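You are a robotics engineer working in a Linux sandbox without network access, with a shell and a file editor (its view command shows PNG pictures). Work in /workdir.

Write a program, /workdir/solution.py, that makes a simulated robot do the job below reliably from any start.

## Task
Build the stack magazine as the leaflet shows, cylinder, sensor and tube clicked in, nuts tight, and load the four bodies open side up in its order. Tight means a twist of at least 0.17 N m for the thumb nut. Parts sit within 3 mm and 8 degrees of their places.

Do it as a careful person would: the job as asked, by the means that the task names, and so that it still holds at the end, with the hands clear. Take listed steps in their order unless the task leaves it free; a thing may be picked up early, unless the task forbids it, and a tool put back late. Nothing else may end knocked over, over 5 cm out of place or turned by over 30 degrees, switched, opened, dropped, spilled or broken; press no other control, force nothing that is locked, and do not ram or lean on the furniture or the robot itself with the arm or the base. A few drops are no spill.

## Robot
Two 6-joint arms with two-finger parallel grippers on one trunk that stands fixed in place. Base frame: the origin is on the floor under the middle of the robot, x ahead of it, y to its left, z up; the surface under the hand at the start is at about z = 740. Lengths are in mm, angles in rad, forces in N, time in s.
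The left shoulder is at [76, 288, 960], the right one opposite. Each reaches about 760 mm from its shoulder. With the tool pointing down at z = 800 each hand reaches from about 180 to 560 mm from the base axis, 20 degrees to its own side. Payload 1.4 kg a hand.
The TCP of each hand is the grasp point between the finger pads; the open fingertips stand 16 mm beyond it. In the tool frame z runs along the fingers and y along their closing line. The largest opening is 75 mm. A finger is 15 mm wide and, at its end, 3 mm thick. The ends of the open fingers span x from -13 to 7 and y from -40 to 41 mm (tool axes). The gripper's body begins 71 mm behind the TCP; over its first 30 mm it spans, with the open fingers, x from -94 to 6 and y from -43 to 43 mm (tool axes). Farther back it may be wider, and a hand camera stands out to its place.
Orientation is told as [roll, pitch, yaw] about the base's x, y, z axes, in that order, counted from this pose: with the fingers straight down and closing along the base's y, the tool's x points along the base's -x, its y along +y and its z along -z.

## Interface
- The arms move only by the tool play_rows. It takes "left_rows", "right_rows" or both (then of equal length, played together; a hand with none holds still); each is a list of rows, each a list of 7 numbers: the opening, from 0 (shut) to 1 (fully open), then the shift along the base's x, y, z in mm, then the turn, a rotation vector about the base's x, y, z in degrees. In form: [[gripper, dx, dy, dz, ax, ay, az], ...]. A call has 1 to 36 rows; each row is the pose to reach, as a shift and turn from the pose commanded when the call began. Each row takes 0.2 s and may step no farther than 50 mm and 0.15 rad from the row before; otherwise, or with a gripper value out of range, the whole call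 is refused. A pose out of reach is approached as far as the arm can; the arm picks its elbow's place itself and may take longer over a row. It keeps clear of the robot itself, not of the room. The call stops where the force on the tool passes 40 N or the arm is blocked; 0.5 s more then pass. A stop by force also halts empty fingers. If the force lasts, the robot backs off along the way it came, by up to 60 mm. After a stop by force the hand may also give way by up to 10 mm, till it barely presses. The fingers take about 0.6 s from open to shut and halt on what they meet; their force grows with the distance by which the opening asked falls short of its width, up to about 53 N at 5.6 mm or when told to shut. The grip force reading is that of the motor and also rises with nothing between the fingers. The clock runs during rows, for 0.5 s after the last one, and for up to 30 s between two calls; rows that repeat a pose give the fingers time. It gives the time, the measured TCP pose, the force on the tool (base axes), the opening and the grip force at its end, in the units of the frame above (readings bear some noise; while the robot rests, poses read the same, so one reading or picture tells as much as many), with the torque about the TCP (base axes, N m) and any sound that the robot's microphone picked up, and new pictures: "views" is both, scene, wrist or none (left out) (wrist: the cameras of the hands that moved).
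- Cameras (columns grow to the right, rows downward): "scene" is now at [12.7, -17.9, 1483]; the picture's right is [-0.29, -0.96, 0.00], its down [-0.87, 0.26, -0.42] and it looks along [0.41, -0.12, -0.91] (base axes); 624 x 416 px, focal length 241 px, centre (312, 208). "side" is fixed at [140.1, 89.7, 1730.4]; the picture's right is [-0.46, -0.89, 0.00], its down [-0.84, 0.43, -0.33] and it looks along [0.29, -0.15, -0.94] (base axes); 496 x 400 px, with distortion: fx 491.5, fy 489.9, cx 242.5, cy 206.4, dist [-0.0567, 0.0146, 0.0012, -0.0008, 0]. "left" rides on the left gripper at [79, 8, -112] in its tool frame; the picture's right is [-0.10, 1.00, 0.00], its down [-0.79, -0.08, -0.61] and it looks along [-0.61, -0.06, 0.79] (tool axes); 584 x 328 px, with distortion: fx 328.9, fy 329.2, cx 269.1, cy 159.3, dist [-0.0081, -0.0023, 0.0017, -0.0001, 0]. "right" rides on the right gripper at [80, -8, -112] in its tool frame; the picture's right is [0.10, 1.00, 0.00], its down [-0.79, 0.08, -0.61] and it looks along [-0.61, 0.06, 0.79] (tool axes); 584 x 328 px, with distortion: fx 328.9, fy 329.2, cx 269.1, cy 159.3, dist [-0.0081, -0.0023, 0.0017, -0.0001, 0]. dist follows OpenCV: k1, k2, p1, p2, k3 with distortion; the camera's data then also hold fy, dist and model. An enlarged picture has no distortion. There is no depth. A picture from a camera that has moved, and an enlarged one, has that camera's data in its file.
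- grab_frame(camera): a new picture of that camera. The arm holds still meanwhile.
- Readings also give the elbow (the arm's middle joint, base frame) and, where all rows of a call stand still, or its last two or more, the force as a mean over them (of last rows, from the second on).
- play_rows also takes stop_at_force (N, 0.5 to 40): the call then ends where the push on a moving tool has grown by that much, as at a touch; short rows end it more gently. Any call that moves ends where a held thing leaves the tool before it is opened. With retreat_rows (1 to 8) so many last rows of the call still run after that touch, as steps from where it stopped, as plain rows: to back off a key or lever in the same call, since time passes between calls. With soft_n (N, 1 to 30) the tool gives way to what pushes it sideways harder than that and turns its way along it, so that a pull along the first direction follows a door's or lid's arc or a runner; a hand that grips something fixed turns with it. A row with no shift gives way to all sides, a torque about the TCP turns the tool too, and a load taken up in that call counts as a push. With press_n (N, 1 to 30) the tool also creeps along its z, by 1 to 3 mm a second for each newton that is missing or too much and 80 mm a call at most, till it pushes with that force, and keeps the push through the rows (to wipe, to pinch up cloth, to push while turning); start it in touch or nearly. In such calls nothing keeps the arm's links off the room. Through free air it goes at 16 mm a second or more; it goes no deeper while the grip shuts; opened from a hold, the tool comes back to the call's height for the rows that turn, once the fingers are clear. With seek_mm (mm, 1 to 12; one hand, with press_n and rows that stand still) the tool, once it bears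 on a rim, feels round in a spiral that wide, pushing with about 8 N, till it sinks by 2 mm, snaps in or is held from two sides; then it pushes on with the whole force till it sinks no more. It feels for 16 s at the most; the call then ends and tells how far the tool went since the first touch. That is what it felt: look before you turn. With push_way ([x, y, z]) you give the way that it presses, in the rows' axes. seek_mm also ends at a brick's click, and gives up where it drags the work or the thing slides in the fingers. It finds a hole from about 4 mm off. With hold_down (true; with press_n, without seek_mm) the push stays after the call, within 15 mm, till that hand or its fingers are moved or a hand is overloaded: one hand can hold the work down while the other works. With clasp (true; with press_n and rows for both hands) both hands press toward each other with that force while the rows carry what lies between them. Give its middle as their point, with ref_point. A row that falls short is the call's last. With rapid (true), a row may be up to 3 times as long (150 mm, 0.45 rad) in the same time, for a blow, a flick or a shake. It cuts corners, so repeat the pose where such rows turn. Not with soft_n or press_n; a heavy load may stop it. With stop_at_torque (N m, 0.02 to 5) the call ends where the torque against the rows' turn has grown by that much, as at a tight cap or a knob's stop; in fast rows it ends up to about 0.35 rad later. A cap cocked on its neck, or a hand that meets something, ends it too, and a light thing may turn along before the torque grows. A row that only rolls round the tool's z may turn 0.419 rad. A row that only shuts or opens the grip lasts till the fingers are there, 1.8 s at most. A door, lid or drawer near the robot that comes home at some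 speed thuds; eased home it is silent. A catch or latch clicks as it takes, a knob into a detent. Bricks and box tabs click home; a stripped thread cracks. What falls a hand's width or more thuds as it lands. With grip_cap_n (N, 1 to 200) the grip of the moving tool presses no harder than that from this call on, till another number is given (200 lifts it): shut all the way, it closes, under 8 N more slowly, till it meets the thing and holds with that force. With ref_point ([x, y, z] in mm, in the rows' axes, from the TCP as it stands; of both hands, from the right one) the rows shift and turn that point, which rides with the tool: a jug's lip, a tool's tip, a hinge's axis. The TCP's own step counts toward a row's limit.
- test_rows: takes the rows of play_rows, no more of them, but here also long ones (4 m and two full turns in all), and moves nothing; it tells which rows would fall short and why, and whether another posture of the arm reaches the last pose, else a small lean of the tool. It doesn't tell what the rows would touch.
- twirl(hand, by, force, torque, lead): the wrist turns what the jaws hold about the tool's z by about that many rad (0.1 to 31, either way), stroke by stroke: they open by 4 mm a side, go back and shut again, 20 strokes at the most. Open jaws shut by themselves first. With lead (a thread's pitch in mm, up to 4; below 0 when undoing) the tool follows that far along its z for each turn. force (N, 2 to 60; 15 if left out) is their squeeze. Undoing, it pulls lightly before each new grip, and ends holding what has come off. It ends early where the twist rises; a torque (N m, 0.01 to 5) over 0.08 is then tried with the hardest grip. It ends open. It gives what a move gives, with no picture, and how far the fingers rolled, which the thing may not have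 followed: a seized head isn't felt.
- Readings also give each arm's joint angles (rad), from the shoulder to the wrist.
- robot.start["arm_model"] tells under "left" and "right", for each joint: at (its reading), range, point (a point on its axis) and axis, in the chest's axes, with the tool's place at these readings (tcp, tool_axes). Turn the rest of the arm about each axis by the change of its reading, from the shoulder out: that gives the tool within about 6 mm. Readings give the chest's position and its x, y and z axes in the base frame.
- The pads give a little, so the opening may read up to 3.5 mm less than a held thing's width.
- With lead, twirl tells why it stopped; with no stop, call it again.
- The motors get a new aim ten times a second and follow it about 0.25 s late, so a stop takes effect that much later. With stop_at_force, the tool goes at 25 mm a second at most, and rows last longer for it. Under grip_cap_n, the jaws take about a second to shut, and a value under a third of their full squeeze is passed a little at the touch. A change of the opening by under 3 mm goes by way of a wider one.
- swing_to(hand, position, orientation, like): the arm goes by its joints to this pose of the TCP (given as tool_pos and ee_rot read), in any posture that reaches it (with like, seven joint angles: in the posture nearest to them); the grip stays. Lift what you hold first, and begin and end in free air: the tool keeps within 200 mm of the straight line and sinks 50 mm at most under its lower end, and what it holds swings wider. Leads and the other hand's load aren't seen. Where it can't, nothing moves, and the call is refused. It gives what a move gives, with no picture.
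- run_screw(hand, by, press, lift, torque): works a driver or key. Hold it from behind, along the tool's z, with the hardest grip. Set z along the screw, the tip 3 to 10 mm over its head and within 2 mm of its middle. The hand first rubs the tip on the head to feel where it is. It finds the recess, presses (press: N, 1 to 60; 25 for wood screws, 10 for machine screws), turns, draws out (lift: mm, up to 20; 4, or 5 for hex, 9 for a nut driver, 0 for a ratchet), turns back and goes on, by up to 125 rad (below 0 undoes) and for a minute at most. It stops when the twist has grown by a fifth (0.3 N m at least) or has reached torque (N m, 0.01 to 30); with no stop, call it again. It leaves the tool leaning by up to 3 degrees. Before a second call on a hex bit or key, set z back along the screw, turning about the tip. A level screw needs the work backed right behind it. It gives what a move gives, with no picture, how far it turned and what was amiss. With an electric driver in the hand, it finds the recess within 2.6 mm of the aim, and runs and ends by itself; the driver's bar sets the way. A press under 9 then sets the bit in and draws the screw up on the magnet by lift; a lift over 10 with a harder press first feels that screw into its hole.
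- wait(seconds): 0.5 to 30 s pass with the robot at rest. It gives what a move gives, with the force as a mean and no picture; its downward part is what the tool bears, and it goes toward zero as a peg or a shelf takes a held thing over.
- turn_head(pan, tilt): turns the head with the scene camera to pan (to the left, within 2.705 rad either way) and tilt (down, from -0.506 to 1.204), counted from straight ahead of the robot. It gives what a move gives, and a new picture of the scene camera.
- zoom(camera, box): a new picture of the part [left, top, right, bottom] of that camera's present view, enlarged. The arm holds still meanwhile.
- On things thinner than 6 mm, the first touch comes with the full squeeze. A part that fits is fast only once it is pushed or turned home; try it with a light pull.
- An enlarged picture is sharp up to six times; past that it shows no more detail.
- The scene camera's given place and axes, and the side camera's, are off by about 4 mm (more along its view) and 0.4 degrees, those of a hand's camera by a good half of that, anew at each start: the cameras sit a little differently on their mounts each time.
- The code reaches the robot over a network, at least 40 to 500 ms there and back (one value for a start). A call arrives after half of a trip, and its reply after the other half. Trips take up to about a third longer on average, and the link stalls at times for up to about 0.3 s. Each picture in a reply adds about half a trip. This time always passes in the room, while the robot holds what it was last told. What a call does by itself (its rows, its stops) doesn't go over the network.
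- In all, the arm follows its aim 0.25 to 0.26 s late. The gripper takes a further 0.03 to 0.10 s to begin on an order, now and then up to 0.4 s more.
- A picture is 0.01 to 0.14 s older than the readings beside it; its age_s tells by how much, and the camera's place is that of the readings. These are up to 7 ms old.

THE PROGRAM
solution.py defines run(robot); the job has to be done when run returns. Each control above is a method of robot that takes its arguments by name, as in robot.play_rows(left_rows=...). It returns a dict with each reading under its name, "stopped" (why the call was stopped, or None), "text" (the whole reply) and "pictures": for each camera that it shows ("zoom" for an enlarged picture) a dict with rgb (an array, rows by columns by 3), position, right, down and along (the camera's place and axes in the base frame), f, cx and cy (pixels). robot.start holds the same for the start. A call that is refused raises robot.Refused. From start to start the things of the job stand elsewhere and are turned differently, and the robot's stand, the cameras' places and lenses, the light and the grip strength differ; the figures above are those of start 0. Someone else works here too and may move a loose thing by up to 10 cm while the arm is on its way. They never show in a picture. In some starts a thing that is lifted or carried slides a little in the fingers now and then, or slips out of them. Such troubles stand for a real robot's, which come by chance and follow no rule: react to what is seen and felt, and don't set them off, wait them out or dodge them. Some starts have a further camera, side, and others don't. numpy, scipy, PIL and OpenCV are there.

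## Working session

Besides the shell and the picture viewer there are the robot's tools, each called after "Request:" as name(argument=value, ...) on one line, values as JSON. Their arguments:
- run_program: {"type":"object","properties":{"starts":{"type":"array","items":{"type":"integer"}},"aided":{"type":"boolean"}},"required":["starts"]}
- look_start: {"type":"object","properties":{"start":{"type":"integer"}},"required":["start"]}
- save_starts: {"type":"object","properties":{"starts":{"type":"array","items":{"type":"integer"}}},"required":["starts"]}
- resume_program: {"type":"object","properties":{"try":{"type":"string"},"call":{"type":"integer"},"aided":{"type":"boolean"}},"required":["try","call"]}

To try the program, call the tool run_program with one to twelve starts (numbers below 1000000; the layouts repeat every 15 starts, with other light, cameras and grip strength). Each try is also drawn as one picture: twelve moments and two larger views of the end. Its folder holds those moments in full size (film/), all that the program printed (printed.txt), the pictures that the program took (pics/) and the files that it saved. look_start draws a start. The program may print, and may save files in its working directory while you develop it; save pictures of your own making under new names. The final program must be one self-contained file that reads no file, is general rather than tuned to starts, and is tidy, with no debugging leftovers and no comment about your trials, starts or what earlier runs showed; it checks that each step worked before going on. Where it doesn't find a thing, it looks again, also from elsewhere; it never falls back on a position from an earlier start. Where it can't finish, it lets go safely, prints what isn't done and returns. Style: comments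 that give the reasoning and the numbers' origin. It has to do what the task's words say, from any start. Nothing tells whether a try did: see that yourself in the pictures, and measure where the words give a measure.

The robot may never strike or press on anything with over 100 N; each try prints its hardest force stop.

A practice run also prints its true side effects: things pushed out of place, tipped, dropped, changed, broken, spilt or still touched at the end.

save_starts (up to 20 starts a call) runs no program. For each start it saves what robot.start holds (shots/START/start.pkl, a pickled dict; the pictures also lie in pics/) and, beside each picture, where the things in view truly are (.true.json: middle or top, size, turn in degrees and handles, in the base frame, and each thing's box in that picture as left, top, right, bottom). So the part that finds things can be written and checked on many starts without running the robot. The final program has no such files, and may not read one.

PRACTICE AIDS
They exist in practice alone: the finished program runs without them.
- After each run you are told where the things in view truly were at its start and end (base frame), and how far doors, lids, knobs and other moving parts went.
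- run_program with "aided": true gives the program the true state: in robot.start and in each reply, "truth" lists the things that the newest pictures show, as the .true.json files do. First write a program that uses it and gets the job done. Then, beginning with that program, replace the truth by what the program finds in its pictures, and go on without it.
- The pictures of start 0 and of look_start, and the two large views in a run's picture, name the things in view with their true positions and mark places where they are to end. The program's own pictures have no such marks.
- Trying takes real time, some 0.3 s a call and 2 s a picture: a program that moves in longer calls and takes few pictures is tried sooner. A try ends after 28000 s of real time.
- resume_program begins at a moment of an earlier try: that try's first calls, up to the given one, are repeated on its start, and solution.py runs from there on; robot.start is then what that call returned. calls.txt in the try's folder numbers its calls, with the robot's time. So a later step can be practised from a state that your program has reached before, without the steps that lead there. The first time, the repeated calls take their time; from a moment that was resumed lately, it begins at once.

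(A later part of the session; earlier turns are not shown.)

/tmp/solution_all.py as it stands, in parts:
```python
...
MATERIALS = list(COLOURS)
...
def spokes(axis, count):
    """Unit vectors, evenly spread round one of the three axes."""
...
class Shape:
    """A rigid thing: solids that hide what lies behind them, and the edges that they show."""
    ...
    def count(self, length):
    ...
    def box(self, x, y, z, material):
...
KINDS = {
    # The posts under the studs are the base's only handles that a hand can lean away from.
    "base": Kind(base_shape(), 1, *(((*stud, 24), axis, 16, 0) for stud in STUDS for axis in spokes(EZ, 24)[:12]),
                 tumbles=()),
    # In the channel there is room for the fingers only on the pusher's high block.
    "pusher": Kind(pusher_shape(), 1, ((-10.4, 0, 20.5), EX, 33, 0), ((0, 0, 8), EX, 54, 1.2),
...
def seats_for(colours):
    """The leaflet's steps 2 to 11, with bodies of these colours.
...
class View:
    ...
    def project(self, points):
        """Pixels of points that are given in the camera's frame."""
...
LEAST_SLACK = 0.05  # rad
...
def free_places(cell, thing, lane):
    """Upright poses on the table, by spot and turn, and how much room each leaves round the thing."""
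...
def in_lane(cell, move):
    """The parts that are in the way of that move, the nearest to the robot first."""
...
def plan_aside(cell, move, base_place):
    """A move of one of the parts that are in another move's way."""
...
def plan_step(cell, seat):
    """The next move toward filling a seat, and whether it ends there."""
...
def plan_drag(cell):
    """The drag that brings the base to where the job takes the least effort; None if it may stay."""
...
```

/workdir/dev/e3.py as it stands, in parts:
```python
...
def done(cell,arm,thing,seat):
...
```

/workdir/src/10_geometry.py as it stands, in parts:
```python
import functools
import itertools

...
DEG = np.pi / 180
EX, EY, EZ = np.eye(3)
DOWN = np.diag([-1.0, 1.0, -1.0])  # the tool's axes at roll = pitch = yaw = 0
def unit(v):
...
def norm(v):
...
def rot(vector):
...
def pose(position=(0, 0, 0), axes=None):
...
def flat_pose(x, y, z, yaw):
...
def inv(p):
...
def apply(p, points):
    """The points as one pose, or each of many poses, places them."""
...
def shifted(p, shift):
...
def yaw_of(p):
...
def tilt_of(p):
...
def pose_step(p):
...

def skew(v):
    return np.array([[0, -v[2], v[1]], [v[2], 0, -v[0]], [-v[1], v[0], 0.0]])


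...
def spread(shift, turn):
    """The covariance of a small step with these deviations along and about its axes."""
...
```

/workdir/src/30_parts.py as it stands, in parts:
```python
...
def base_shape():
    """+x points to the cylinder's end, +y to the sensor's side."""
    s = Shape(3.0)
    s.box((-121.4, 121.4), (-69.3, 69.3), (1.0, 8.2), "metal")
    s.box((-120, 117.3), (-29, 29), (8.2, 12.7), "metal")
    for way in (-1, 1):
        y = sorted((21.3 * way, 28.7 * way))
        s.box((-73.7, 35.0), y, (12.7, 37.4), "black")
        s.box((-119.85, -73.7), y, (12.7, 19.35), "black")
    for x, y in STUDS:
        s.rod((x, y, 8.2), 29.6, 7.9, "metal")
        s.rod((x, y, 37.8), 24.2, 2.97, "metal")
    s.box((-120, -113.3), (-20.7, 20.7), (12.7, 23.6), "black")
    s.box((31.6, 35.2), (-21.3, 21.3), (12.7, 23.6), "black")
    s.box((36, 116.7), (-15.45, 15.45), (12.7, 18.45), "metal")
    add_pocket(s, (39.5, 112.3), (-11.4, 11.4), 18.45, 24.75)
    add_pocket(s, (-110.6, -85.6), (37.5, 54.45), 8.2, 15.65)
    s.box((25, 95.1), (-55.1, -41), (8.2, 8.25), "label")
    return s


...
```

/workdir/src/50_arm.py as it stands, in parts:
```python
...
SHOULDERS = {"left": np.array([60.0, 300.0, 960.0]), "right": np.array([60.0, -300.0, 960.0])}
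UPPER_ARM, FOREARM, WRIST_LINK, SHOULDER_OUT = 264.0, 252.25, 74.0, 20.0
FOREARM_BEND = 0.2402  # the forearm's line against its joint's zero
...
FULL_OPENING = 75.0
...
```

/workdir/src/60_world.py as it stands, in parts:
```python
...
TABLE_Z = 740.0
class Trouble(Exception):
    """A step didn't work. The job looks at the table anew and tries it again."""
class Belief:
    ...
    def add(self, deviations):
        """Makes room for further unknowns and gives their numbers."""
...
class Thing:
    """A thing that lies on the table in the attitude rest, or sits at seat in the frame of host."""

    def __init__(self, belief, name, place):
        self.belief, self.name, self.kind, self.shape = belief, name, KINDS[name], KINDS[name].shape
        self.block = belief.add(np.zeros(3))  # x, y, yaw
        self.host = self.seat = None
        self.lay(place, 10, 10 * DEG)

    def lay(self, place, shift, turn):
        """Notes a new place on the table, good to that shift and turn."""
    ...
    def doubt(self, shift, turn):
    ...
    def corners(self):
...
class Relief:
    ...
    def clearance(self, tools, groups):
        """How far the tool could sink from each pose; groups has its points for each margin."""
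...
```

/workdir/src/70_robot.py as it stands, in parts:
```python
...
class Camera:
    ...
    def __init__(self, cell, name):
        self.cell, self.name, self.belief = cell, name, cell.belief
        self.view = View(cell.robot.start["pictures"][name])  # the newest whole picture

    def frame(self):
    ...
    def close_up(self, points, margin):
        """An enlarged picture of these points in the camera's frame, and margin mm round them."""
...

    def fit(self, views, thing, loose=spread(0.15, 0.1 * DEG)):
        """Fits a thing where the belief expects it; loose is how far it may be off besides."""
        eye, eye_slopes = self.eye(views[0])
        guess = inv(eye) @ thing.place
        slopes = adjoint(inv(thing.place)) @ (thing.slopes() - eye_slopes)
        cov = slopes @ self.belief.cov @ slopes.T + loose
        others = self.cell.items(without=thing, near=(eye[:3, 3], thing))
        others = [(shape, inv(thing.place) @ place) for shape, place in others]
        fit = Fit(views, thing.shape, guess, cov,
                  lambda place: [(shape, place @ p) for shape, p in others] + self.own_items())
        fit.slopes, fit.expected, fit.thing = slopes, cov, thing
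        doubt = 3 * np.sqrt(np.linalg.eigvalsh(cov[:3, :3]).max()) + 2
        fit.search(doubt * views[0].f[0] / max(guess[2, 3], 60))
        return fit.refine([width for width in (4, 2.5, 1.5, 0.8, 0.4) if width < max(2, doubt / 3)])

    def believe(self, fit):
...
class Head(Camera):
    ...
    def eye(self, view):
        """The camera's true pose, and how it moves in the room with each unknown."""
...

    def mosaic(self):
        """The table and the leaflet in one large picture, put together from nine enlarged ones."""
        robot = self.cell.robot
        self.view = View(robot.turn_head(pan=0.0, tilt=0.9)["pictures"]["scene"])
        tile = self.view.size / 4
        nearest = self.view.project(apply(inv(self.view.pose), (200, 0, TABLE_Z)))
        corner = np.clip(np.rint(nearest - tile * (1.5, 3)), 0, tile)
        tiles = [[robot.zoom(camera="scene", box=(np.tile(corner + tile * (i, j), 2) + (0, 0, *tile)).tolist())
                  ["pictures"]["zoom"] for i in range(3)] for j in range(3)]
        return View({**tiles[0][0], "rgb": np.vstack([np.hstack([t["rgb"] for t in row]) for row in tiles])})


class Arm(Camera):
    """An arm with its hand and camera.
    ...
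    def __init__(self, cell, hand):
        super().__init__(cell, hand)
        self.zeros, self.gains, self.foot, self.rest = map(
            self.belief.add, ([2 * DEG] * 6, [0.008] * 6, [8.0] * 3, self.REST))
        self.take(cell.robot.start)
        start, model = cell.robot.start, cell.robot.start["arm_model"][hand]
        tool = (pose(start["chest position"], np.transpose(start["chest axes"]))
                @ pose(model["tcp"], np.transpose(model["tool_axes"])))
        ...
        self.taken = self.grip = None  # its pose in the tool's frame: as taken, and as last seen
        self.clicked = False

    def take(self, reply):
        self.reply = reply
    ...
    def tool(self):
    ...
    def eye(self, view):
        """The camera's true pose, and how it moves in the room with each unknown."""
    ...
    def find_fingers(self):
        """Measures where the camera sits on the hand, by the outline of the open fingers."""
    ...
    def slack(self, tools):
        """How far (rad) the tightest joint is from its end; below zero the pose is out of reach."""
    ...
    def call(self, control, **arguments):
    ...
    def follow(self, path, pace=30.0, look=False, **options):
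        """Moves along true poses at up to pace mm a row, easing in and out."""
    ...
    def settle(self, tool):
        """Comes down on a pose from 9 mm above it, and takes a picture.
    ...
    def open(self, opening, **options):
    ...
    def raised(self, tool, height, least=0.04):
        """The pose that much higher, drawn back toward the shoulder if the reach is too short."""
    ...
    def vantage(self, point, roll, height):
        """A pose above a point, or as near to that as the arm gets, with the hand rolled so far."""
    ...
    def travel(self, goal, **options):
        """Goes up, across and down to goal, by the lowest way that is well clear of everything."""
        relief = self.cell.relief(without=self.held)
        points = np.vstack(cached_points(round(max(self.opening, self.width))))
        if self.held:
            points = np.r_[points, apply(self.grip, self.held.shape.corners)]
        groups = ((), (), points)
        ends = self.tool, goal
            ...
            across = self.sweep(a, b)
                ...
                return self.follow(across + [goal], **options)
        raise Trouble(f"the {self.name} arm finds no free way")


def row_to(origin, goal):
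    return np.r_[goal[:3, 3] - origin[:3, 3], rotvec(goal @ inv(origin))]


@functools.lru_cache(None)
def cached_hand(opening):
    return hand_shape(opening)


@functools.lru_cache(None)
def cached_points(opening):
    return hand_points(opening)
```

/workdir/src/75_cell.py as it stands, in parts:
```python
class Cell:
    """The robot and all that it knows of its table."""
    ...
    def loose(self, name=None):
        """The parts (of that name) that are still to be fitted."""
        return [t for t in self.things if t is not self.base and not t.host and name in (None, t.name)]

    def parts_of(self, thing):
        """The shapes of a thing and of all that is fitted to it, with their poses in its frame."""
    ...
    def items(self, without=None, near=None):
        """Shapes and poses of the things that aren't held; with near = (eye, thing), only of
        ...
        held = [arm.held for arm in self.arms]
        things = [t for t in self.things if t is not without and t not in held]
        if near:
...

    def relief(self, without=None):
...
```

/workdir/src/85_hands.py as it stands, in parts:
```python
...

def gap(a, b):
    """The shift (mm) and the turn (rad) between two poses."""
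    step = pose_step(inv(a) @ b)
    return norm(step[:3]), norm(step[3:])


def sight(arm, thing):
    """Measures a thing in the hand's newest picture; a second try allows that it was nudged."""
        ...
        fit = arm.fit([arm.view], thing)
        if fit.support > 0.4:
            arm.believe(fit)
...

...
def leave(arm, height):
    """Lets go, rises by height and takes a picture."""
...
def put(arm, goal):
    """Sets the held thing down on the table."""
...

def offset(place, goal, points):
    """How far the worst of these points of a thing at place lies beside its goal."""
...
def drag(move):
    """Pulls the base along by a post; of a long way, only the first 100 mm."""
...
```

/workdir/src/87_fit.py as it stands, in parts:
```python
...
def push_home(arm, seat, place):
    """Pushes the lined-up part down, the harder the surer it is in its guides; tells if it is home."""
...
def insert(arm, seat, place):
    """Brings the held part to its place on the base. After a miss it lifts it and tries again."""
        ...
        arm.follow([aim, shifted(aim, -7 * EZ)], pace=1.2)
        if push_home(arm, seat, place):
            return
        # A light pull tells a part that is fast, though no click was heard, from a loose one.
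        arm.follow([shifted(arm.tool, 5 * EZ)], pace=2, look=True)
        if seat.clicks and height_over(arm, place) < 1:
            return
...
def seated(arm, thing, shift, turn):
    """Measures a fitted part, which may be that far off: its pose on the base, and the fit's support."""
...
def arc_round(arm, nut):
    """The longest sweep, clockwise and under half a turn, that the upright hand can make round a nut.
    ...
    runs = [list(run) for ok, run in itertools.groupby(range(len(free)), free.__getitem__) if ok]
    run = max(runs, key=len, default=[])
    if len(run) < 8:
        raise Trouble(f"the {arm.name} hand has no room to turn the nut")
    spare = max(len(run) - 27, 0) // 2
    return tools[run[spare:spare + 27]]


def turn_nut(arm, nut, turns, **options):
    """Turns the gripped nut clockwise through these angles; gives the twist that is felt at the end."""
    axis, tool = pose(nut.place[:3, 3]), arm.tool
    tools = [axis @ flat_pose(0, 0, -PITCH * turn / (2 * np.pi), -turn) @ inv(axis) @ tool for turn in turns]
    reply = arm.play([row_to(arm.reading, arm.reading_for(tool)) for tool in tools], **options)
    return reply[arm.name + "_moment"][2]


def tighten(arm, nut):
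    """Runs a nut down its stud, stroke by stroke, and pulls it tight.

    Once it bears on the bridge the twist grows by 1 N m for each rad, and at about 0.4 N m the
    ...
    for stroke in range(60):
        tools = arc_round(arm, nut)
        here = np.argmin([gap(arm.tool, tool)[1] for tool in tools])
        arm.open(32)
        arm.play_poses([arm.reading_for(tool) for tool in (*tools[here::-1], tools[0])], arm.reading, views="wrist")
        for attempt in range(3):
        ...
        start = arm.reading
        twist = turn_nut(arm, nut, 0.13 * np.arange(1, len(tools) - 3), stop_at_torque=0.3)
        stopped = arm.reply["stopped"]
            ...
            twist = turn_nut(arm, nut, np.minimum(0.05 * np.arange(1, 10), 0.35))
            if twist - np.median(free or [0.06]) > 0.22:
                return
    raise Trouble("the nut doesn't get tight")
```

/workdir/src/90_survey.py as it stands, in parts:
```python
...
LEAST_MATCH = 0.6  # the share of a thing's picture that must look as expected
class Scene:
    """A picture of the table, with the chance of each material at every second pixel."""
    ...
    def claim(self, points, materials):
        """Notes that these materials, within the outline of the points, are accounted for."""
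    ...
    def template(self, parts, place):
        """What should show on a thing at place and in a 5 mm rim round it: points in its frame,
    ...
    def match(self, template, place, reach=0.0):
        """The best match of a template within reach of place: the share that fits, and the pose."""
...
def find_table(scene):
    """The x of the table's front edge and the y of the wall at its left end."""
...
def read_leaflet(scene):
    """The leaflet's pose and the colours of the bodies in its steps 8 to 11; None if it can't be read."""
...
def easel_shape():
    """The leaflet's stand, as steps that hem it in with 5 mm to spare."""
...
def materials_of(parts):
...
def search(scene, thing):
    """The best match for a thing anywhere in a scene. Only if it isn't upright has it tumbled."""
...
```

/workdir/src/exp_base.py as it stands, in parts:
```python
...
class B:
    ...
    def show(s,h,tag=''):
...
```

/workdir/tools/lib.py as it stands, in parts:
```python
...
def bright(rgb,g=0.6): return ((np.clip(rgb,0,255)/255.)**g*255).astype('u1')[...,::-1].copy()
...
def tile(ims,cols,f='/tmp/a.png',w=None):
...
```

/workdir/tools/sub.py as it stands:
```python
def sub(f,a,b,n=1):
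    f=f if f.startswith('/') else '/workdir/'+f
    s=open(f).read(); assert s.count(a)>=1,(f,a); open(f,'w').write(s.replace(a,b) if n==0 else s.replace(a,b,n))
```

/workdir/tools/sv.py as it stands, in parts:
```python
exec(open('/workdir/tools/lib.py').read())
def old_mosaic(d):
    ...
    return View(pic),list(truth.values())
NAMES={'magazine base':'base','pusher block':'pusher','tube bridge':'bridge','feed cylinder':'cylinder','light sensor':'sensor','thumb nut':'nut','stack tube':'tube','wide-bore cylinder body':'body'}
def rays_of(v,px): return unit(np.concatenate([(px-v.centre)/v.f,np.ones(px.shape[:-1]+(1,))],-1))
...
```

```bash
cd /workdir; export OMP_NUM_THREADS=1; cat >> src/90_survey.py <<'E'


def locate(scene, thing):
    """Seeks a thing in a scene and measures its place; tells if it was found."""
    share, place = search(scene, thing)
    if share < LEAST_MATCH:
        return False
    # The place is as unsure as the camera's own, but in this picture it is right to a few mm.
    thing.lay(place, 25, 15 * DEG)
    fit = scene.camera.fit([scene.view], thing, doubt=7)
    thing.lost = fit.support < LEAST_SUPPORT
    if not thing.lost:
        scene.camera.believe(fit)
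    return not thing.lost


def locate_lost(scene):
    """Seeks the lost things in a scene. Large ones come first, as they hold likenesses of small ones."""
    cell = scene.camera.cell
    scene.claim(apply(cell.fixtures[0][1], cell.fixtures[0][0].corners), np.arange(1, len(MATERIALS)))
    for thing in sorted(cell.things, key=lambda t: ((t.host or t).lost, -t.kind.radius)):
        if not (thing.host or thing).lost or (not thing.host and locate(scene, thing)):
            parts = cell.parts_of(thing)
            scene.claim(np.concatenate([apply(thing.place @ p, shape.corners) for shape, p in parts]), materials_of(parts))


def learn_room(scene):
    """Notes the table's bounds and the leaflet, and from that the parts to look for."""
    cell, leaflet = scene.camera.cell, read_leaflet(scene)
    if not leaflet:
        raise Trouble("the leaflet can't be read")
    cell.table_front, cell.wall = find_table(scene)
    wall = Shape(1000)
    wall.box((0, 1100), (cell.wall - 5, 800), (0, 900), "white")
    cell.fixtures = [(easel_shape(), leaflet[0]), (wall, pose(TABLE_Z * EZ))]
    cell.seats = seats_for(leaflet[1])
    cell.things = [Thing(cell.belief, name) for name in ("base", *(seat.name for seat in cell.seats))]
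    cell.base = cell.things[0]


def survey(cell, pan):
    """Finds all loose things anew. What the head doesn't see, the hands look for from close by."""
    for arm in cell.arms:
        arm.park()
    scene = Scene(cell.head, cell.head.mosaic(pan))
    if not cell.seats:
        learn_room(scene)
    for thing in cell.things:
        thing.lost = not thing.host
    locate_lost(scene)
    calibrate(cell)
    for y, x in itertools.product((300, 100, -130, -360), (cell.table_front + 90, 560)):
        if any(thing.lost for thing in cell.things):
            arm = cell.arms[y < 0]
            arm.travel(arm.vantage(np.array([x, y, TABLE_Z]), 0, 170), look=True)
            locate_lost(Scene(arm, arm.view))


def calibrate(cell):
    """Shows the base to each hand from three sides, which tells most of the arm's errors."""
    for arm in cell.arms:
        if not arm.calibrated and not cell.base.lost:
            for roll, height in ((0, 150), (1.2, 130), (-1.2, 130)):
                arm.travel(arm.vantage(cell.base.place[:3, 3], roll, height), look=True)
                if arm.mount is arm.given_mount:
                    arm.find_fingers()
                sight(arm, cell.base)
            arm.calibrated = True


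def find_window(cell, sensor):
    """Tells the sensor's front from its back, by a hand's picture of one of its broad sides."""
    middle = apply(sensor.place, (0, 0, 21))
    eyes = np.concatenate([middle + radius * spokes(EZ, 16) + 170 * EZ for radius in (130, 200, 270)])
    arm = look_from(cell, eyes[np.abs(unit(eyes - middle) @ sensor.place[:3, 1]) > 0.4], middle)
    sight(arm, sensor)
    scene, half_turn = Scene(arm, arm.view), flat_pose(0, 0, 0, np.pi)
    places = sensor.place, sensor.place @ half_turn
    shares = [scene.match(scene.template(cell.parts_of(sensor), place), place, 3)[0] for place in places]
    if abs(shares[0] - shares[1]) < 0.05:
        raise Trouble("the sensor's window can't be made out")
    if shares[1] > shares[0]:
        sensor.rest = sensor.rest @ half_turn
E
cat > src/95_job.py <<'E'


# ---------------------------------------------------------------------------
# The job: the leaflet's steps in their order, each one checked.
# ---------------------------------------------------------------------------

def relocate(move):
    take(move.arm, move.thing, move.hold, move.width)
    put(move.arm, move.goal)


def bring_base(cell):
    """Drags the base to where the hands can work on it, after clearing the way."""
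    for _ in range(14):
        move = plan_drag(cell)
        if not move:
            return
        if in_lane(cell, move):
            relocate(plan_aside(cell, move, move.goal))
        else:
            drag(move)
    raise Trouble("the base doesn't get to a good place")


def fill(cell, seat):
    """Brings a part to its seat, by way of the table if one grip won't do; gives the arm."""
    if not cell.loose(seat.name):
        raise Trouble(f"the {seat.name} can't be found")
    if seat.name == "sensor":
        find_window(cell, cell.loose("sensor")[0])
    for _ in range(6):
        move, ends_there = plan_step(cell, seat)
        if ends_there:
            arm, place = move.arm, inv(cell.base.place) @ move.goal
            take(arm, move.thing, move.hold, move.width)
            insert(arm, seat, place)
            seat.part, move.thing.host, move.thing.seat = move.thing, cell.base, place
            if seat.name != "nut":
                leave(arm, 45)
            arm.held = None
            return arm
        relocate(move)
    raise Trouble(f"the {seat.name} can't be brought to its place")


def confirm(arm, seat):
    """Checks by a picture that a part sits where it should; if it doesn't, it counts as loose again."""
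    thing, base = seat.part, arm.cell.base
    base.doubt(0.5, 0.3 * DEG)
    sight(arm, base)
    place, support = seated(arm, thing, 1.5, 1.5 * DEG)
    shift, turn = gap(thing.seat, place)
    if support < LEAST_SUPPORT or shift > 2.5 or turn > 4 * DEG:
        seat.part = None
        thing.lay(base.place @ place, 2, 2 * DEG)
        raise Trouble(f"the {thing.name} doesn't sit as it should")


def confirm_body(cell, seat):
    """Checks, by a look down the tube, that a body has dropped onto the ones before it."""
    thing, base = seat.part, cell.base
    below = sum(s.done for s in cell.seats if s.name.endswith("body"))
    thing.seat = pose((*seat.pose[:2, 3], 12.5 + 25 * below))
    rim = apply(base.place @ seat.pose, 10 * EZ)
    arm = look_from(cell, rim + np.array([(0, 0, 0), *(10 * spokes(EZ, 8)), *(20 * spokes(EZ, 8))]) + 170 * EZ, rim)
    sight(arm, base)
    view = arm.close_up(apply(inv(arm.eye(arm.view)[0]), rim + 24 * spokes(EZ, 8)), 10)
    debug_body(arm, view, thing)


def work(cell, attempt):
    """Looks at the table and goes on from the first step that isn't done."""
    survey(cell, pan=(0.0, 0.2, -0.2)[attempt % 3])
    if cell.base.lost:
        raise Trouble("the base can't be found")
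    if not any(seat.part for seat in cell.seats if seat.name == "bridge"):  # it covers the base's handles
        bring_base(cell)
    for seat in cell.seats:
        if seat.done:
            continue
        arm = None if seat.part else fill(cell, seat)
        if seat.name == "nut":
            tighten(arm or reach_nut(cell, seat.part), seat.part)
        elif seat.name.endswith("body"):
            confirm_body(cell, seat)
        else:
            confirm(arm or look_at(cell, seat.part), seat)
        seat.done = True


def let_go(arm):
    """Frees a hand after a trouble: it sets down what it still holds, and rises."""
    thing = arm.held
    if thing and arm.width > 4:
        arm.follow([arm.raised(arm.tool, 30)], pace=8)
        set_aside(arm)
    elif arm.tool[2, 3] < TABLE_Z + 160:
        leave(arm, 50)
    arm.held = None


def run(robot):
    cell = Cell(robot)
    for arm in cell.arms:
        arm.find_fingers()
    failures = []  # how many steps were done at each trouble
    while len(failures) < 20 and failures[-6:].count(sum(seat.done for seat in cell.seats)) < 6:
        try:
            for arm in cell.arms if failures else ():
                let_go(arm)
            work(cell, failures.count(sum(seat.done for seat in cell.seats)))
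            for arm in cell.arms:
                arm.park()
            print("The stack magazine is built and loaded.")
            return
        except (Trouble, robot.Refused) as trouble:
            print(f"Trouble: {trouble}.")
            failures.append(sum(seat.done for seat in cell.seats))
    for arm in cell.arms:
        with contextlib.suppress(Trouble, robot.Refused):
            let_go(arm)
            arm.park()
    print("Not done:", ", ".join(seat.name for seat in cell.seats if not seat.done) or "any step")
E
python3 - <<'E'
exec(open('/workdir/tools/sub.py').read())
sub('src/10_geometry.py','import functools\n','import contextlib\nimport functools\n')
f='src/60_world.py'
sub(f,'''    def __init__(self, belief, name, place):
        self.belief, self.name, self.kind, self.shape = belief, name, KINDS[name], KINDS[name].shape
        self.block = belief.add(np.zeros(3))  # x, y, yaw
        self.host = self.seat = None
        self.lay(place, 10, 10 * DEG)
''','''    def __init__(self, belief, name):
        self.belief, self.name, self.kind, self.shape = belief, name, KINDS[name], KINDS[name].shape
        self.block = belief.add(np.zeros(3))  # x, y, yaw
        self.host = self.seat = None
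        self.rest, self.lost = pose(), True
''')
sub(f,'''        self.host = self.seat = None
        self.rest = pose((0, 0, place''','''        self.host = self.seat = None
        self.lost = False
        self.rest = pose((0, 0, place''')
f='src/75_cell.py'
sub(f,'if t is not self.base and not t.host and name','if t is not self.base and not (t.host or t.lost) and name')
sub(f,'if t is not without and t not in held]','if t is not without and t not in held and not (t.host or t).lost]')
f='src/70_robot.py'
sub(f,'''    def fit(self, views, thing, loose=spread(0.15, 0.1 * DEG)):
        """Fits a thing where the belief expects it; loose is how far it may be off besides."""''','''    def fit(self, views, thing, loose=spread(0.15, 0.1 * DEG), doubt=None):
        """Fits a thing where the belief expects it; loose is how far it may be off besides.
        It is sought within doubt mm, or as far off as the belief allows."""''')
sub(f,'doubt = 3 * np.sqrt(','doubt = doubt or 3 * np.sqrt(')
sub(f,'def mosaic(self):','def mosaic(self, pan):')
sub(f,'turn_head(pan=0.0,','turn_head(pan=pan,')
sub(f,'''        self.clicked = False

''','''        self.clicked = self.calibrated = False

''')
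sub(f,'''        """Goes up, across and down to goal, by the lowest way that is well clear of everything."""
''','''        """Goes up, across and down to goal, by the lowest way that is well clear of everything.
        The other arm makes room first."""
        for other in self.cell.arms:
            if other is not self and goal is not PARKS[self.name]:
                other.park()
''')
sub(f,'''        raise Trouble(f"the {self.name} arm finds no free way")
''','''        raise Trouble(f"the {self.name} arm finds no free way")

    def park(self):
        if gap(self.tool, PARKS[self.name])[0] > 50:
            self.travel(PARKS[self.name])

    def viewpoint(self, eyes, target):
        """The handiest pose that puts the camera at one of these eyes (the first are the best) with
        the target above the fingers in its picture, and what that costs."""
        angles = itertools.product(range(0, 360, 15), range(-20, 41, 10), range(-30, 31, 15))
        axes = Rotation.from_euler("ZYX", list(angles), degrees=True).as_matrix() @ DOWN
        tools = np.tile(np.eye(4), (len(eyes), len(axes), 1, 1))
        tools[..., :3, :3], tools[..., :3, 3] = axes, eyes[:, None] - axes @ self.mount[:3, 3]
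        points = np.einsum("ei,aij->eaj", target - eyes, axes @ self.mount[:3, :3])
        share = self.view.project(points) / self.view.size
        good = (np.abs(share - (0.5, 0.38)) < (0.33, 0.22)).all(-1) & (self.slack(tools) > 0.1)
        if good.any():
            good[good] = self.cell.relief().clearance(tools[good], ((), (), np.vstack(cached_points(FULL_OPENING)))) > 0
        costs = np.linalg.norm(tools - self.tool, axis=-2) @ (1, 0, 1, 0.01) + np.linspace(0, 1, len(eyes))[:, None]
        best = np.unravel_index(np.where(good, costs, np.inf).argmin(), good.shape)
        return tools[best], costs[best] if good.any() else np.inf
''')
sub('src/50_arm.py','''UPPER_ARM,''','''# Here the hands hide next to none of the table from the head, and keep off the wall on the left.
PARKS = {"left": pose((230, 315, 980), DOWN), "right": pose((200, -400, 980), rot(-35 * DEG * EZ) @ DOWN)}
UPPER_ARM,''')
f='src/85_hands.py'
sub(f,'''def gap(a, b):
    """The shift (mm) and the turn (rad) between two poses."""
    step = pose_step(inv(a) @ b)
    return norm(step[:3]), norm(step[3:])


''','''LEAST_SUPPORT = 0.4  # true fits find 55 to 100 % of the edges


def look_from(cell, eyes, target):
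    """Takes a picture of target from one of these points; gives the arm that did."""
    (tool, cost), arm = min(((arm.viewpoint(eyes, target), arm) for arm in cell.arms), key=lambda best: best[0][1])
    if cost == np.inf:
        raise Trouble("no hand gets a view")
    arm.travel(tool, look=True)
    return arm


def look_at(cell, thing):
    middle = thing.corners.mean(0)
    return look_from(cell, np.concatenate([middle + r * spokes(EZ, 12) + 190 * EZ for r in (90, 160)]), middle)


''')
sub(f,'if fit.support > 0.4:','if fit.support > LEAST_SUPPORT:')
sub(f,'''def offset(place''','''def set_aside(arm):
    """Puts the held thing back on the nearest free spot, as upright as the arm's reach allows."""
    places, room = free_places(arm.cell, arm.held, None)
    places = places[room > 25]
    tools = places @ inv(arm.grip)
    costs = np.linalg.norm(tools - arm.tool, axis=-2) @ (1, 0, 1, 0.01)
    good = np.minimum(arm.slack(tools), arm.slack(pose(30 * EZ) @ tools)) > LEAST_SLACK
    good &= arm.cell.relief(arm.held).clearance(tools, cached_points(round(arm.width + 10))) > -2
    put(arm, places[np.where(good, costs, np.inf).argmin()] if good.any() else arm.held.place)


def offset(place''')
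sub('src/10_geometry.py','''def skew(v):''','''def gap(a, b):
    """The shift and the turn between two poses."""
    step = pose_step(inv(a) @ b)
    return norm(step[:3]), norm(step[3:])


def skew(v):''')
f='src/87_fit.py'
sub(f,'''        if push_home(arm, seat, place):
            return
''','''        if push_home(arm, seat, place):
            if seat.name == "pusher":  # against its stop, where its hole meets the cylinder's pin
                arm.follow([shifted(arm.tool, 5 * base.place[:3, 0])], pace=1)
            return
''')
sub(f,'''    run = max(runs, key=len, default=[])
    if len(run) < 8:
        raise Trouble(f"the {arm.name} hand has no room to turn the nut")
    spare = max(len(run) - 27, 0) // 2
    return tools[run[spare:spare + 27]]
''','''    run = max(runs, key=len, default=[])
    spare = max(len(run) - 27, 0) // 2
    return tools[run[spare:spare + 27]]


def reach_nut(cell, nut):
    """Brings open fingers round a nut that is on its stud; gives the arm."""
    arm = max(cell.arms, key=lambda arm: len(arc_round(arm, nut)))
    if len(arc_round(arm, nut)) < 8:
        raise Trouble("no hand has room to turn the nut")
    arm.opening = 32
    arm.travel(arm.raised(arc_round(arm, nut)[4], 25), look=True)
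    sight(arm, cell.base)
    arm.settle(shifted(arc_round(arm, nut)[4], 14 * EZ))
    sight(arm, cell.base)
    arm.follow([arc_round(arm, nut)[4]], pace=4)
    return arm
''')
sub(f,'''        tools = arc_round(arm, nut)
        here =''','''        tools = arc_round(arm, nut)
        if len(tools) < 8:
            raise Trouble(f"the {arm.name} hand has no room to turn the nut")
        here =''')
sub(f,'''            if twist - np.median(free or [0.06]) > 0.22:
                return''','''            if twist - np.median(free or [0.06]) > 0.22:
                return leave(arm, 45)''')
sub(f,'support > 0.4','support > LEAST_SUPPORT')
E
cat > dev/shim.py <<'E'


# ======================= development shim (not part of the final program) =======================
import pickle, time, traceback, io, base64, zlib
np.set_printoptions(suppress=True, precision=2, linewidth=200)
NAMES={'magazine base':'base','pusher block':'pusher','tube bridge':'bridge','feed cylinder':'cylinder','light sensor':'sensor','thumb nut':'nut','stack tube':'tube','wide-bore cylinder body':'body'}
RESUME=None; STOP_AFTER=None; LOG=[]; CELL=[]
def say(*a): LOG.append(f'[{CELL[0].robot.n} {CELL[0].robot.t:.0f}s] '+' '.join(map(str,a)))
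def _pack(r):
    r=dict(r); r['pictures']={k:{**p,'rgb':cv2.imencode('.jpg',np.ascontiguousarray(p['rgb']),[cv2.IMWRITE_JPEG_QUALITY,97,cv2.IMWRITE_JPEG_SAMPLING_FACTOR,cv2.IMWRITE_JPEG_SAMPLING_FACTOR_444])[1]} for k,p in r.get('pictures',{}).items()}; return r
class Shim:
    def __init__(s,robot):
        s.r=robot; s.start=robot.start; s.Refused=robot.Refused; s.log=[]; s.truth=robot.start.get('truth'); s.t=0; s.n=RESUME[0] if RESUME else 0; s.marks={}
    def __getattr__(s,name):
        def f(**k):
            r=getattr(s.r,name)(**k); s.n+=1
            s.log.append((name,k,_pack(r))); s.t=r.get('t',s.t)
            if r.get('truth'): s.truth=r['truth']
            if r.get('heard') or (r.get('stopped') and 'stop_at_torque' not in k): say('   ~',r.get('heard') or '',r.get('stopped') or '')
            return r
        return f
    def save(s):
        pickle.dump((s.start,s.log,s.marks),open("log.pkl","wb")); open('trace.txt','w').write('\n'.join(LOG)+'\n')
def true_of(cell,thing,place=None):
    place=thing.place if place is None else place
    c=[t for t in cell.robot.truth or [] if NAMES.get(t['name'])==thing.name.split()[-1]]
    return min(c,key=lambda t:norm(np.subtract(t['centre'],place[:3,3]))) if c else None
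def fmt(p): return f'{p[:3,3].round(1)} yaw {yaw_of(p)/DEG:.1f} tilt {tilt_of(p)/DEG:.1f}'
def tfmt(t): return f"TRUE {t['centre'][:2]} z{t['foot_top_z']} yaw {t['yaw']} tilt {t['tilt']}" if t else ''
def stepf(p): s=pose_step(p); return f'{s[:3].round(1)} {(s[3:]/DEG).round(1)}'
class _P(pickle.Pickler):
    def persistent_id(s,o):
        if isinstance(o,Shim): return ('robot',)
        if isinstance(o,View): return ('view',)
        if isinstance(o,dict) and 'pictures' in o: return ('reply',)
        if isinstance(o,type) and globals().get(o.__name__) is o: return ('cls',o.__name__)
        if isinstance(o,(Kind,Shape)):
            for n,k in KINDS.items():
                if o is k: return ('kind',n)
                if o is k.shape: return ('shape',n)
def _loads(b,robot):
    class U(pickle.Unpickler):
        def persistent_load(s,p):
            return {'robot':lambda:robot,'view':lambda:None,'reply':lambda:None,'cls':lambda:globals()[p[1]],'kind':lambda:KINDS[p[1]],'shape':lambda:KINDS[p[1]].shape}[p[0]]()
    return U(io.BytesIO(b)).load()
def checkpoint(cell,tag,obj=None):
    f=io.BytesIO(); _P(f).dump((cell,obj)); cell.robot.marks[cell.robot.n]=(tag,f.getvalue())
def restore(robot):
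    n,b=RESUME; cell,obj=_loads(zlib.decompress(base64.b64decode(b)),robot)
    for a in cell.arms: a.take(robot.start)
    for c in cell.arms+[cell.head]: c.frame()
    return cell,obj
E
cat > dev/trace.py <<'E'
class Enough(BaseException): pass
def _wrap(name,before=None,after=None,owner=None):
    old=getattr(owner,name) if owner else globals()[name]
    def new(*a,**k):
        s=before and before(*a,**k)
        r=old(*a,**k)
        if after: after(r,s,*a,**k)
        return r
    setattr(owner,name,new) if owner else globals().__setitem__(name,new)
def _d(m): return f"{m.thing.name}:{m.arm.name[0]} lean {tilt_of(m.thing.place@m.hold@pose(axes=DOWN))/DEG:.0f}/{tilt_of(m.goal@m.hold@pose(axes=DOWN))/DEG:.0f} w{m.width} cost {m.cost:.1f} from {m.thing.place[:2,3].round()} to {m.goal[:2,3].round()} {yaw_of(m.goal)/DEG:.0f}"
def _now(arm,seat): return stepf(pose(axes=seat[:3,:3])@inv(arm.cell.base.place@seat)@arm.tool@arm.grip@pose(axes=seat[:3,:3].T))
def _fit(f,s,cam,views,thing,*a,**k):
    if f.support<0.6 or norm(pose_step(inv(f.guess)@f.place)[:3])>4: say(f'    fit {cam.name} {thing.name} sup {f.support:.2f} len {f.length:.0f} innov {stepf(inv(f.guess)@f.place)}')
_wrap('fit',after=_fit,owner=Camera)
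_wrap('find_fingers',after=lambda r,s,arm:say('fingers',r,stepf(inv(arm.given_mount)@arm.mount)),owner=Arm)
_wrap('look_at_held',after=lambda f,s,arm,v,d=1:(f.support<0.6 or d==1) and say(f'    held {arm.held.name} d{d} sup {f.support:.2f} {stepf(arm.mount@f.place@inv(arm.taken))} w {arm.width}'),owner=Arm)
_wrap('height_over',after=lambda h,s,arm,place:say('    at',_now(arm,place),'F',arm.reply[arm.name+'_wrist_force']))
_wrap('line_up',lambda arm,*a:arm.cell.robot.n,lambda r,n,arm,base,seat,*a:say('    lined in',arm.cell.robot.n-n,_now(arm,seat)))
_wrap('turn_nut',after=lambda t,s,arm,nut,turns,**o:(arm.reply['stopped'] or not o) and say(f'    nut h {nut.seat[2,3]:.2f} rows {len(turns)} twist {t} {(arm.reply["stopped"] or "")[:30]}'))
_wrap('search',after=lambda r,s,scene,thing:say(f'  search {scene.camera.name} {thing.name} {r[0]:.2f}',r[1] is not None and fmt(r[1])))
_wrap('learn_room',after=lambda r,s,scene:say('room',CELL[0].table_front,CELL[0].wall,fmt(CELL[0].fixtures[0][1]),[x.name[0] for x in CELL[0].seats[7:]]))
_wrap('plan_step',lambda cell,seat:checkpoint(cell,'plan '+seat.name),lambda r,s,cell,seat:say('=====' if r[1] else '-- stop',_d(r[0])))
_wrap('plan_drag',lambda cell:checkpoint(cell,'plan drag'),lambda r,s,cell:say('-- drag',r and _d(r),'base',fmt(cell.base.place),tfmt(true_of(cell,cell.base))))
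_wrap('plan_aside',after=lambda r,s,*a:say('-- aside',_d(r)))
_wrap('take',lambda arm,*a:arm.cell.robot.n,lambda r,n,arm,thing,*a:say('  took',thing.name,'in',arm.cell.robot.n-n,'w',arm.width,'gf',arm.reply[arm.name+'_gripper_force']))
_wrap('seated',after=lambda r,s,arm,thing,*a:thing.name!='nut' and say('  seated',stepf(inv(thing.seat)@r[0]),f'{r[1]:.2f}',tfmt(true_of(arm.cell,thing))))
_wrap('find_window',lambda c,t:t.place,lambda r,p,c,t:say('  window',stepf(inv(p)@t.place)))
_wrap('let_go',lambda arm:checkpoint(arm.cell,'let go') if arm.name=='left' else 0)
_wrap('confirm_body',lambda cell,seat:checkpoint(cell,'confirm body'))
_wrap('tighten',lambda arm,nut:checkpoint(arm.cell,'tighten'))
def debug_body(arm,view,thing):
    seat=thing.seat; out=[]
    for dz in (-12,0,12,24):
        thing.seat=shifted(seat,dz*EZ); f=arm.fit([view],thing,spread((1.5,1.5,5),1*DEG),doubt=5)
        out.append(f'{(inv(thing.host.place@seat)@arm.eye(view)[0]@f.place)[2,3]:.1f}:{f.support:.2f}')
    thing.seat=seat; say('  body',*out,tfmt(true_of(arm.cell,thing)))
_trouble=Trouble.__init__
def _tr(self,msg):
    _trouble(self,msg); say('!!!!! TROUBLE',msg,'<',' '.join(f.name for f in traceback.extract_stack()[-6:-1]))
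Trouble.__init__=_tr
_Cell=Cell.__init__
def _ci(self,robot):
    _Cell(self,robot); CELL[:]=[self]
    if RESUME:
        old,_=restore(robot); self.__dict__.update(old.__dict__)
        for c in self.arms+[self.head]: c.cell=self
        Arm.find_fingers=lambda arm:True
Cell.__init__=_ci
_survey=survey
def survey(cell,*a,**k):
    if RESUME and not hasattr(survey,'once'): survey.once=1; return
    _survey(cell,*a,**k)
    if STOP_AFTER=='survey':
        find_window(cell,cell.loose('sensor')[0])
        for t in cell.things: say(t.name,t.lost,fmt(t.place))
        raise Enough
_run=run
def run(robot):
    robot=Shim(robot)
    try: _run(robot)
    except Enough: pass
    except Exception: print(traceback.format_exc()[-900:]); LOG.append(traceback.format_exc())
    robot.save(); print('calls',robot.n,'t',robot.t)
E
cat >> tools/lib.py <<'E'
_opened=opened
def opened(d):
    start,log,marks=_opened(d)
    for n,k,r in log.values():
        for p in r.get('pictures',{}).values():
            if p['rgb'].ndim<3: p['rgb']=cv2.imdecode(p['rgb'],1)
    return start,log,marks
E
cat > tools/show.py <<'E'
# show.py RUN call... : pictures of these calls (negative = from the end; a-b = range)
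exec(open('/workdir/tools/lib.py').read())
start,log,marks=opened(sys.argv[1]); ims=[]; cs=[]
for a in sys.argv[2:]: cs+=list(range(int(a.split('-')[0]),int(a.split('-')[1])+1)) if '-' in a[1:] else [int(a)]
for c in cs:
    c=c if c>0 else max(log)+1+c
    for name,p in log[c][2].get('pictures',{}).items():
        im=bright(p['rgb'],0.7); cv2.putText(im,f'{c} {name}',(5,15),0,0.5,(0,0,255),1); ims.append(im)
tile(ims,min(3,len(ims)))
E
cat > tools/resume.py <<'E'
import sys,glob,pickle,zlib,base64
d='/workdir/runs/'+sys.argv[1]; m=pickle.load(open(d+'/log.pkl','rb'))[2]
if len(sys.argv)<3: print({k:v[0] for k,v in m.items()}); sys.exit()
c=int(sys.argv[2]); open('/workdir/dev/state.py','w').write(f'RESUME=({c},{base64.b64encode(zlib.compress(m[c][1]))!r})\n'); print(d,'call',c,m[c][0])
E
mkdir -p old; mv dev/e?.py dev/common.py dev/ins.py src/exp_base.py old/; echo "STOP_AFTER='survey'" > dev/stop.py; tools/build.sh dev/shim.py dev/stop.py dev/trace.py; df -h . | tail -1; du -sh runs
```

```text
/dev/vda        252G  2.0G   80G   3% /
518M	runs
```

Request:
run_program(starts=[30,39], aided=true)

```text
start 30: the program ran to its end; ended at 197 s after 94 calls; force stops 0; side effects: none; picture: runs/029_start30/film.png
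truly, at the start (base frame, mm): magazine base middle [515.0, 23.0, 771.0], turned -102.0 degrees; pusher block middle [536.0, 229.0, 751.0], turned -124.0 degrees; tube bridge middle [356.0, 146.0, 747.0], turned 164.0 degrees; wide-bore cylinder body middle [357.0, -107.0, 752.0], turned -95.0 degrees; wide-bore cylinder body middle [270.0, -98.0, 752.0], turned 69.0 degrees; wide-bore cylinder body middle [352.0, -302.0, 752.0], turned -130.0 degrees; wide-bore cylinder body middle [330.0, -193.0, 752.0], turned 10.0 degrees; feed cylinder middle [336.0, 17.0, 756.0], turned 29.0 degrees; light sensor middle [256.0, 142.0, 761.0], turned -49.0 degrees; thumb nut middle [527.0, -345.0, 746.0], turned -159.0 degrees; thumb nut middle [491.0, -295.0, 746.0], turned 17.0 degrees; stack tube middle [521.0, -224.0, 782.0], turned 147.0 degrees
truly, at the end (base frame, mm): magazine base middle [515.0, 23.0, 771.0], turned -102.0 degrees; pusher block middle [536.0, 229.0, 751.0], turned -124.0 degrees; tube bridge middle [356.0, 146.0, 747.0], turned 164.0 degrees; wide-bore cylinder body middle [357.0, -107.0, 752.0], turned -95.0 degrees; wide-bore cylinder body middle [270.0, -98.0, 752.0], turned 69.0 degrees; wide-bore cylinder body middle [352.0, -302.0, 752.0], turned -130.0 degrees; wide-bore cylinder body middle [330.0, -193.0, 752.0], turned 10.0 degrees; feed cylinder middle [336.0, 17.0, 756.0], turned 29.0 degrees; light sensor middle [256.0, 142.0, 761.0], turned -49.0 degrees; thumb nut middle [527.0, -345.0, 746.0], turned -159.0 degrees; thumb nut middle [491.0, -295.0, 746.0], turned 17.0 degrees; stack tube middle [521.0, -224.0, 782.0], turned 147.0 degrees
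Trouble: the sensor's window can't be made out.
Trouble: the sensor's window can't be made out.
Trouble: the sensor's window can't be made out.
Trouble: the sensor's window can't be made out.
Trouble: the sensor's window can't be made out.
Trouble: the sensor's window can't be made out.
Not done: pusher, cylinder, sensor, bridge, nut, nut, tube, purple body, yellow body, teal body, purple body
calls 94 t 196.7

start 39: the program ran to its end; ended at 180 s after 42 calls; force stops 0; side effects: none; picture: runs/029_start39/film.png
truly, at the start (base frame, mm): magazine base middle [633.0, 49.0, 771.0], turned -85.0 degrees; pusher block middle [480.0, 141.0, 751.0], turned -119.0 degrees; tube bridge middle [432.0, 22.0, 747.0], turned -134.0 degrees; wide-bore cylinder body middle [514.0, -218.0, 752.0], turned -138.0 degrees; wide-bore cylinder body middle [677.0, -159.0, 752.0], turned 76.0 degrees; wide-bore cylinder body middle [417.0, -124.0, 752.0], turned -90.0 degrees; wide-bore cylinder body middle [443.0, -351.0, 752.0], turned 81.0 degrees; feed cylinder middle [626.0, 265.0, 756.0], turned -9.0 degrees; light sensor middle [541.0, 245.0, 761.0], turned 28.0 degrees; thumb nut middle [381.0, -219.0, 746.0], turned -29.0 degrees; thumb nut middle [472.0, -156.0, 746.0], turned -3.0 degrees; stack tube middle [592.0, -146.0, 782.0], turned 140.0 degrees
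truly, at the end (base frame, mm): magazine base middle [633.0, 49.0, 771.0], turned -85.0 degrees; pusher block middle [480.0, 141.0, 751.0], turned -119.0 degrees; tube bridge middle [432.0, 22.0, 747.0], turned -134.0 degrees; wide-bore cylinder body middle [514.0, -218.0, 752.0], turned -138.0 degrees; wide-bore cylinder body middle [677.0, -159.0, 752.0], turned 76.0 degrees; wide-bore cylinder body middle [417.0, -124.0, 752.0], turned -90.0 degrees; wide-bore cylinder body middle [443.0, -351.0, 752.0], turned 81.0 degrees; feed cylinder middle [626.0, 265.0, 756.0], turned -9.0 degrees; light sensor middle [541.0, 245.0, 761.0], turned 28.0 degrees; thumb nut middle [381.0, -219.0, 746.0], turned -29.0 degrees; thumb nut middle [472.0, -156.0, 746.0], turned -3.0 degrees; stack tube middle [592.0, -146.0, 782.0], turned 140.0 degrees
Trouble: the sensor isn't where it was expected.
calls 42 t 179.6
```

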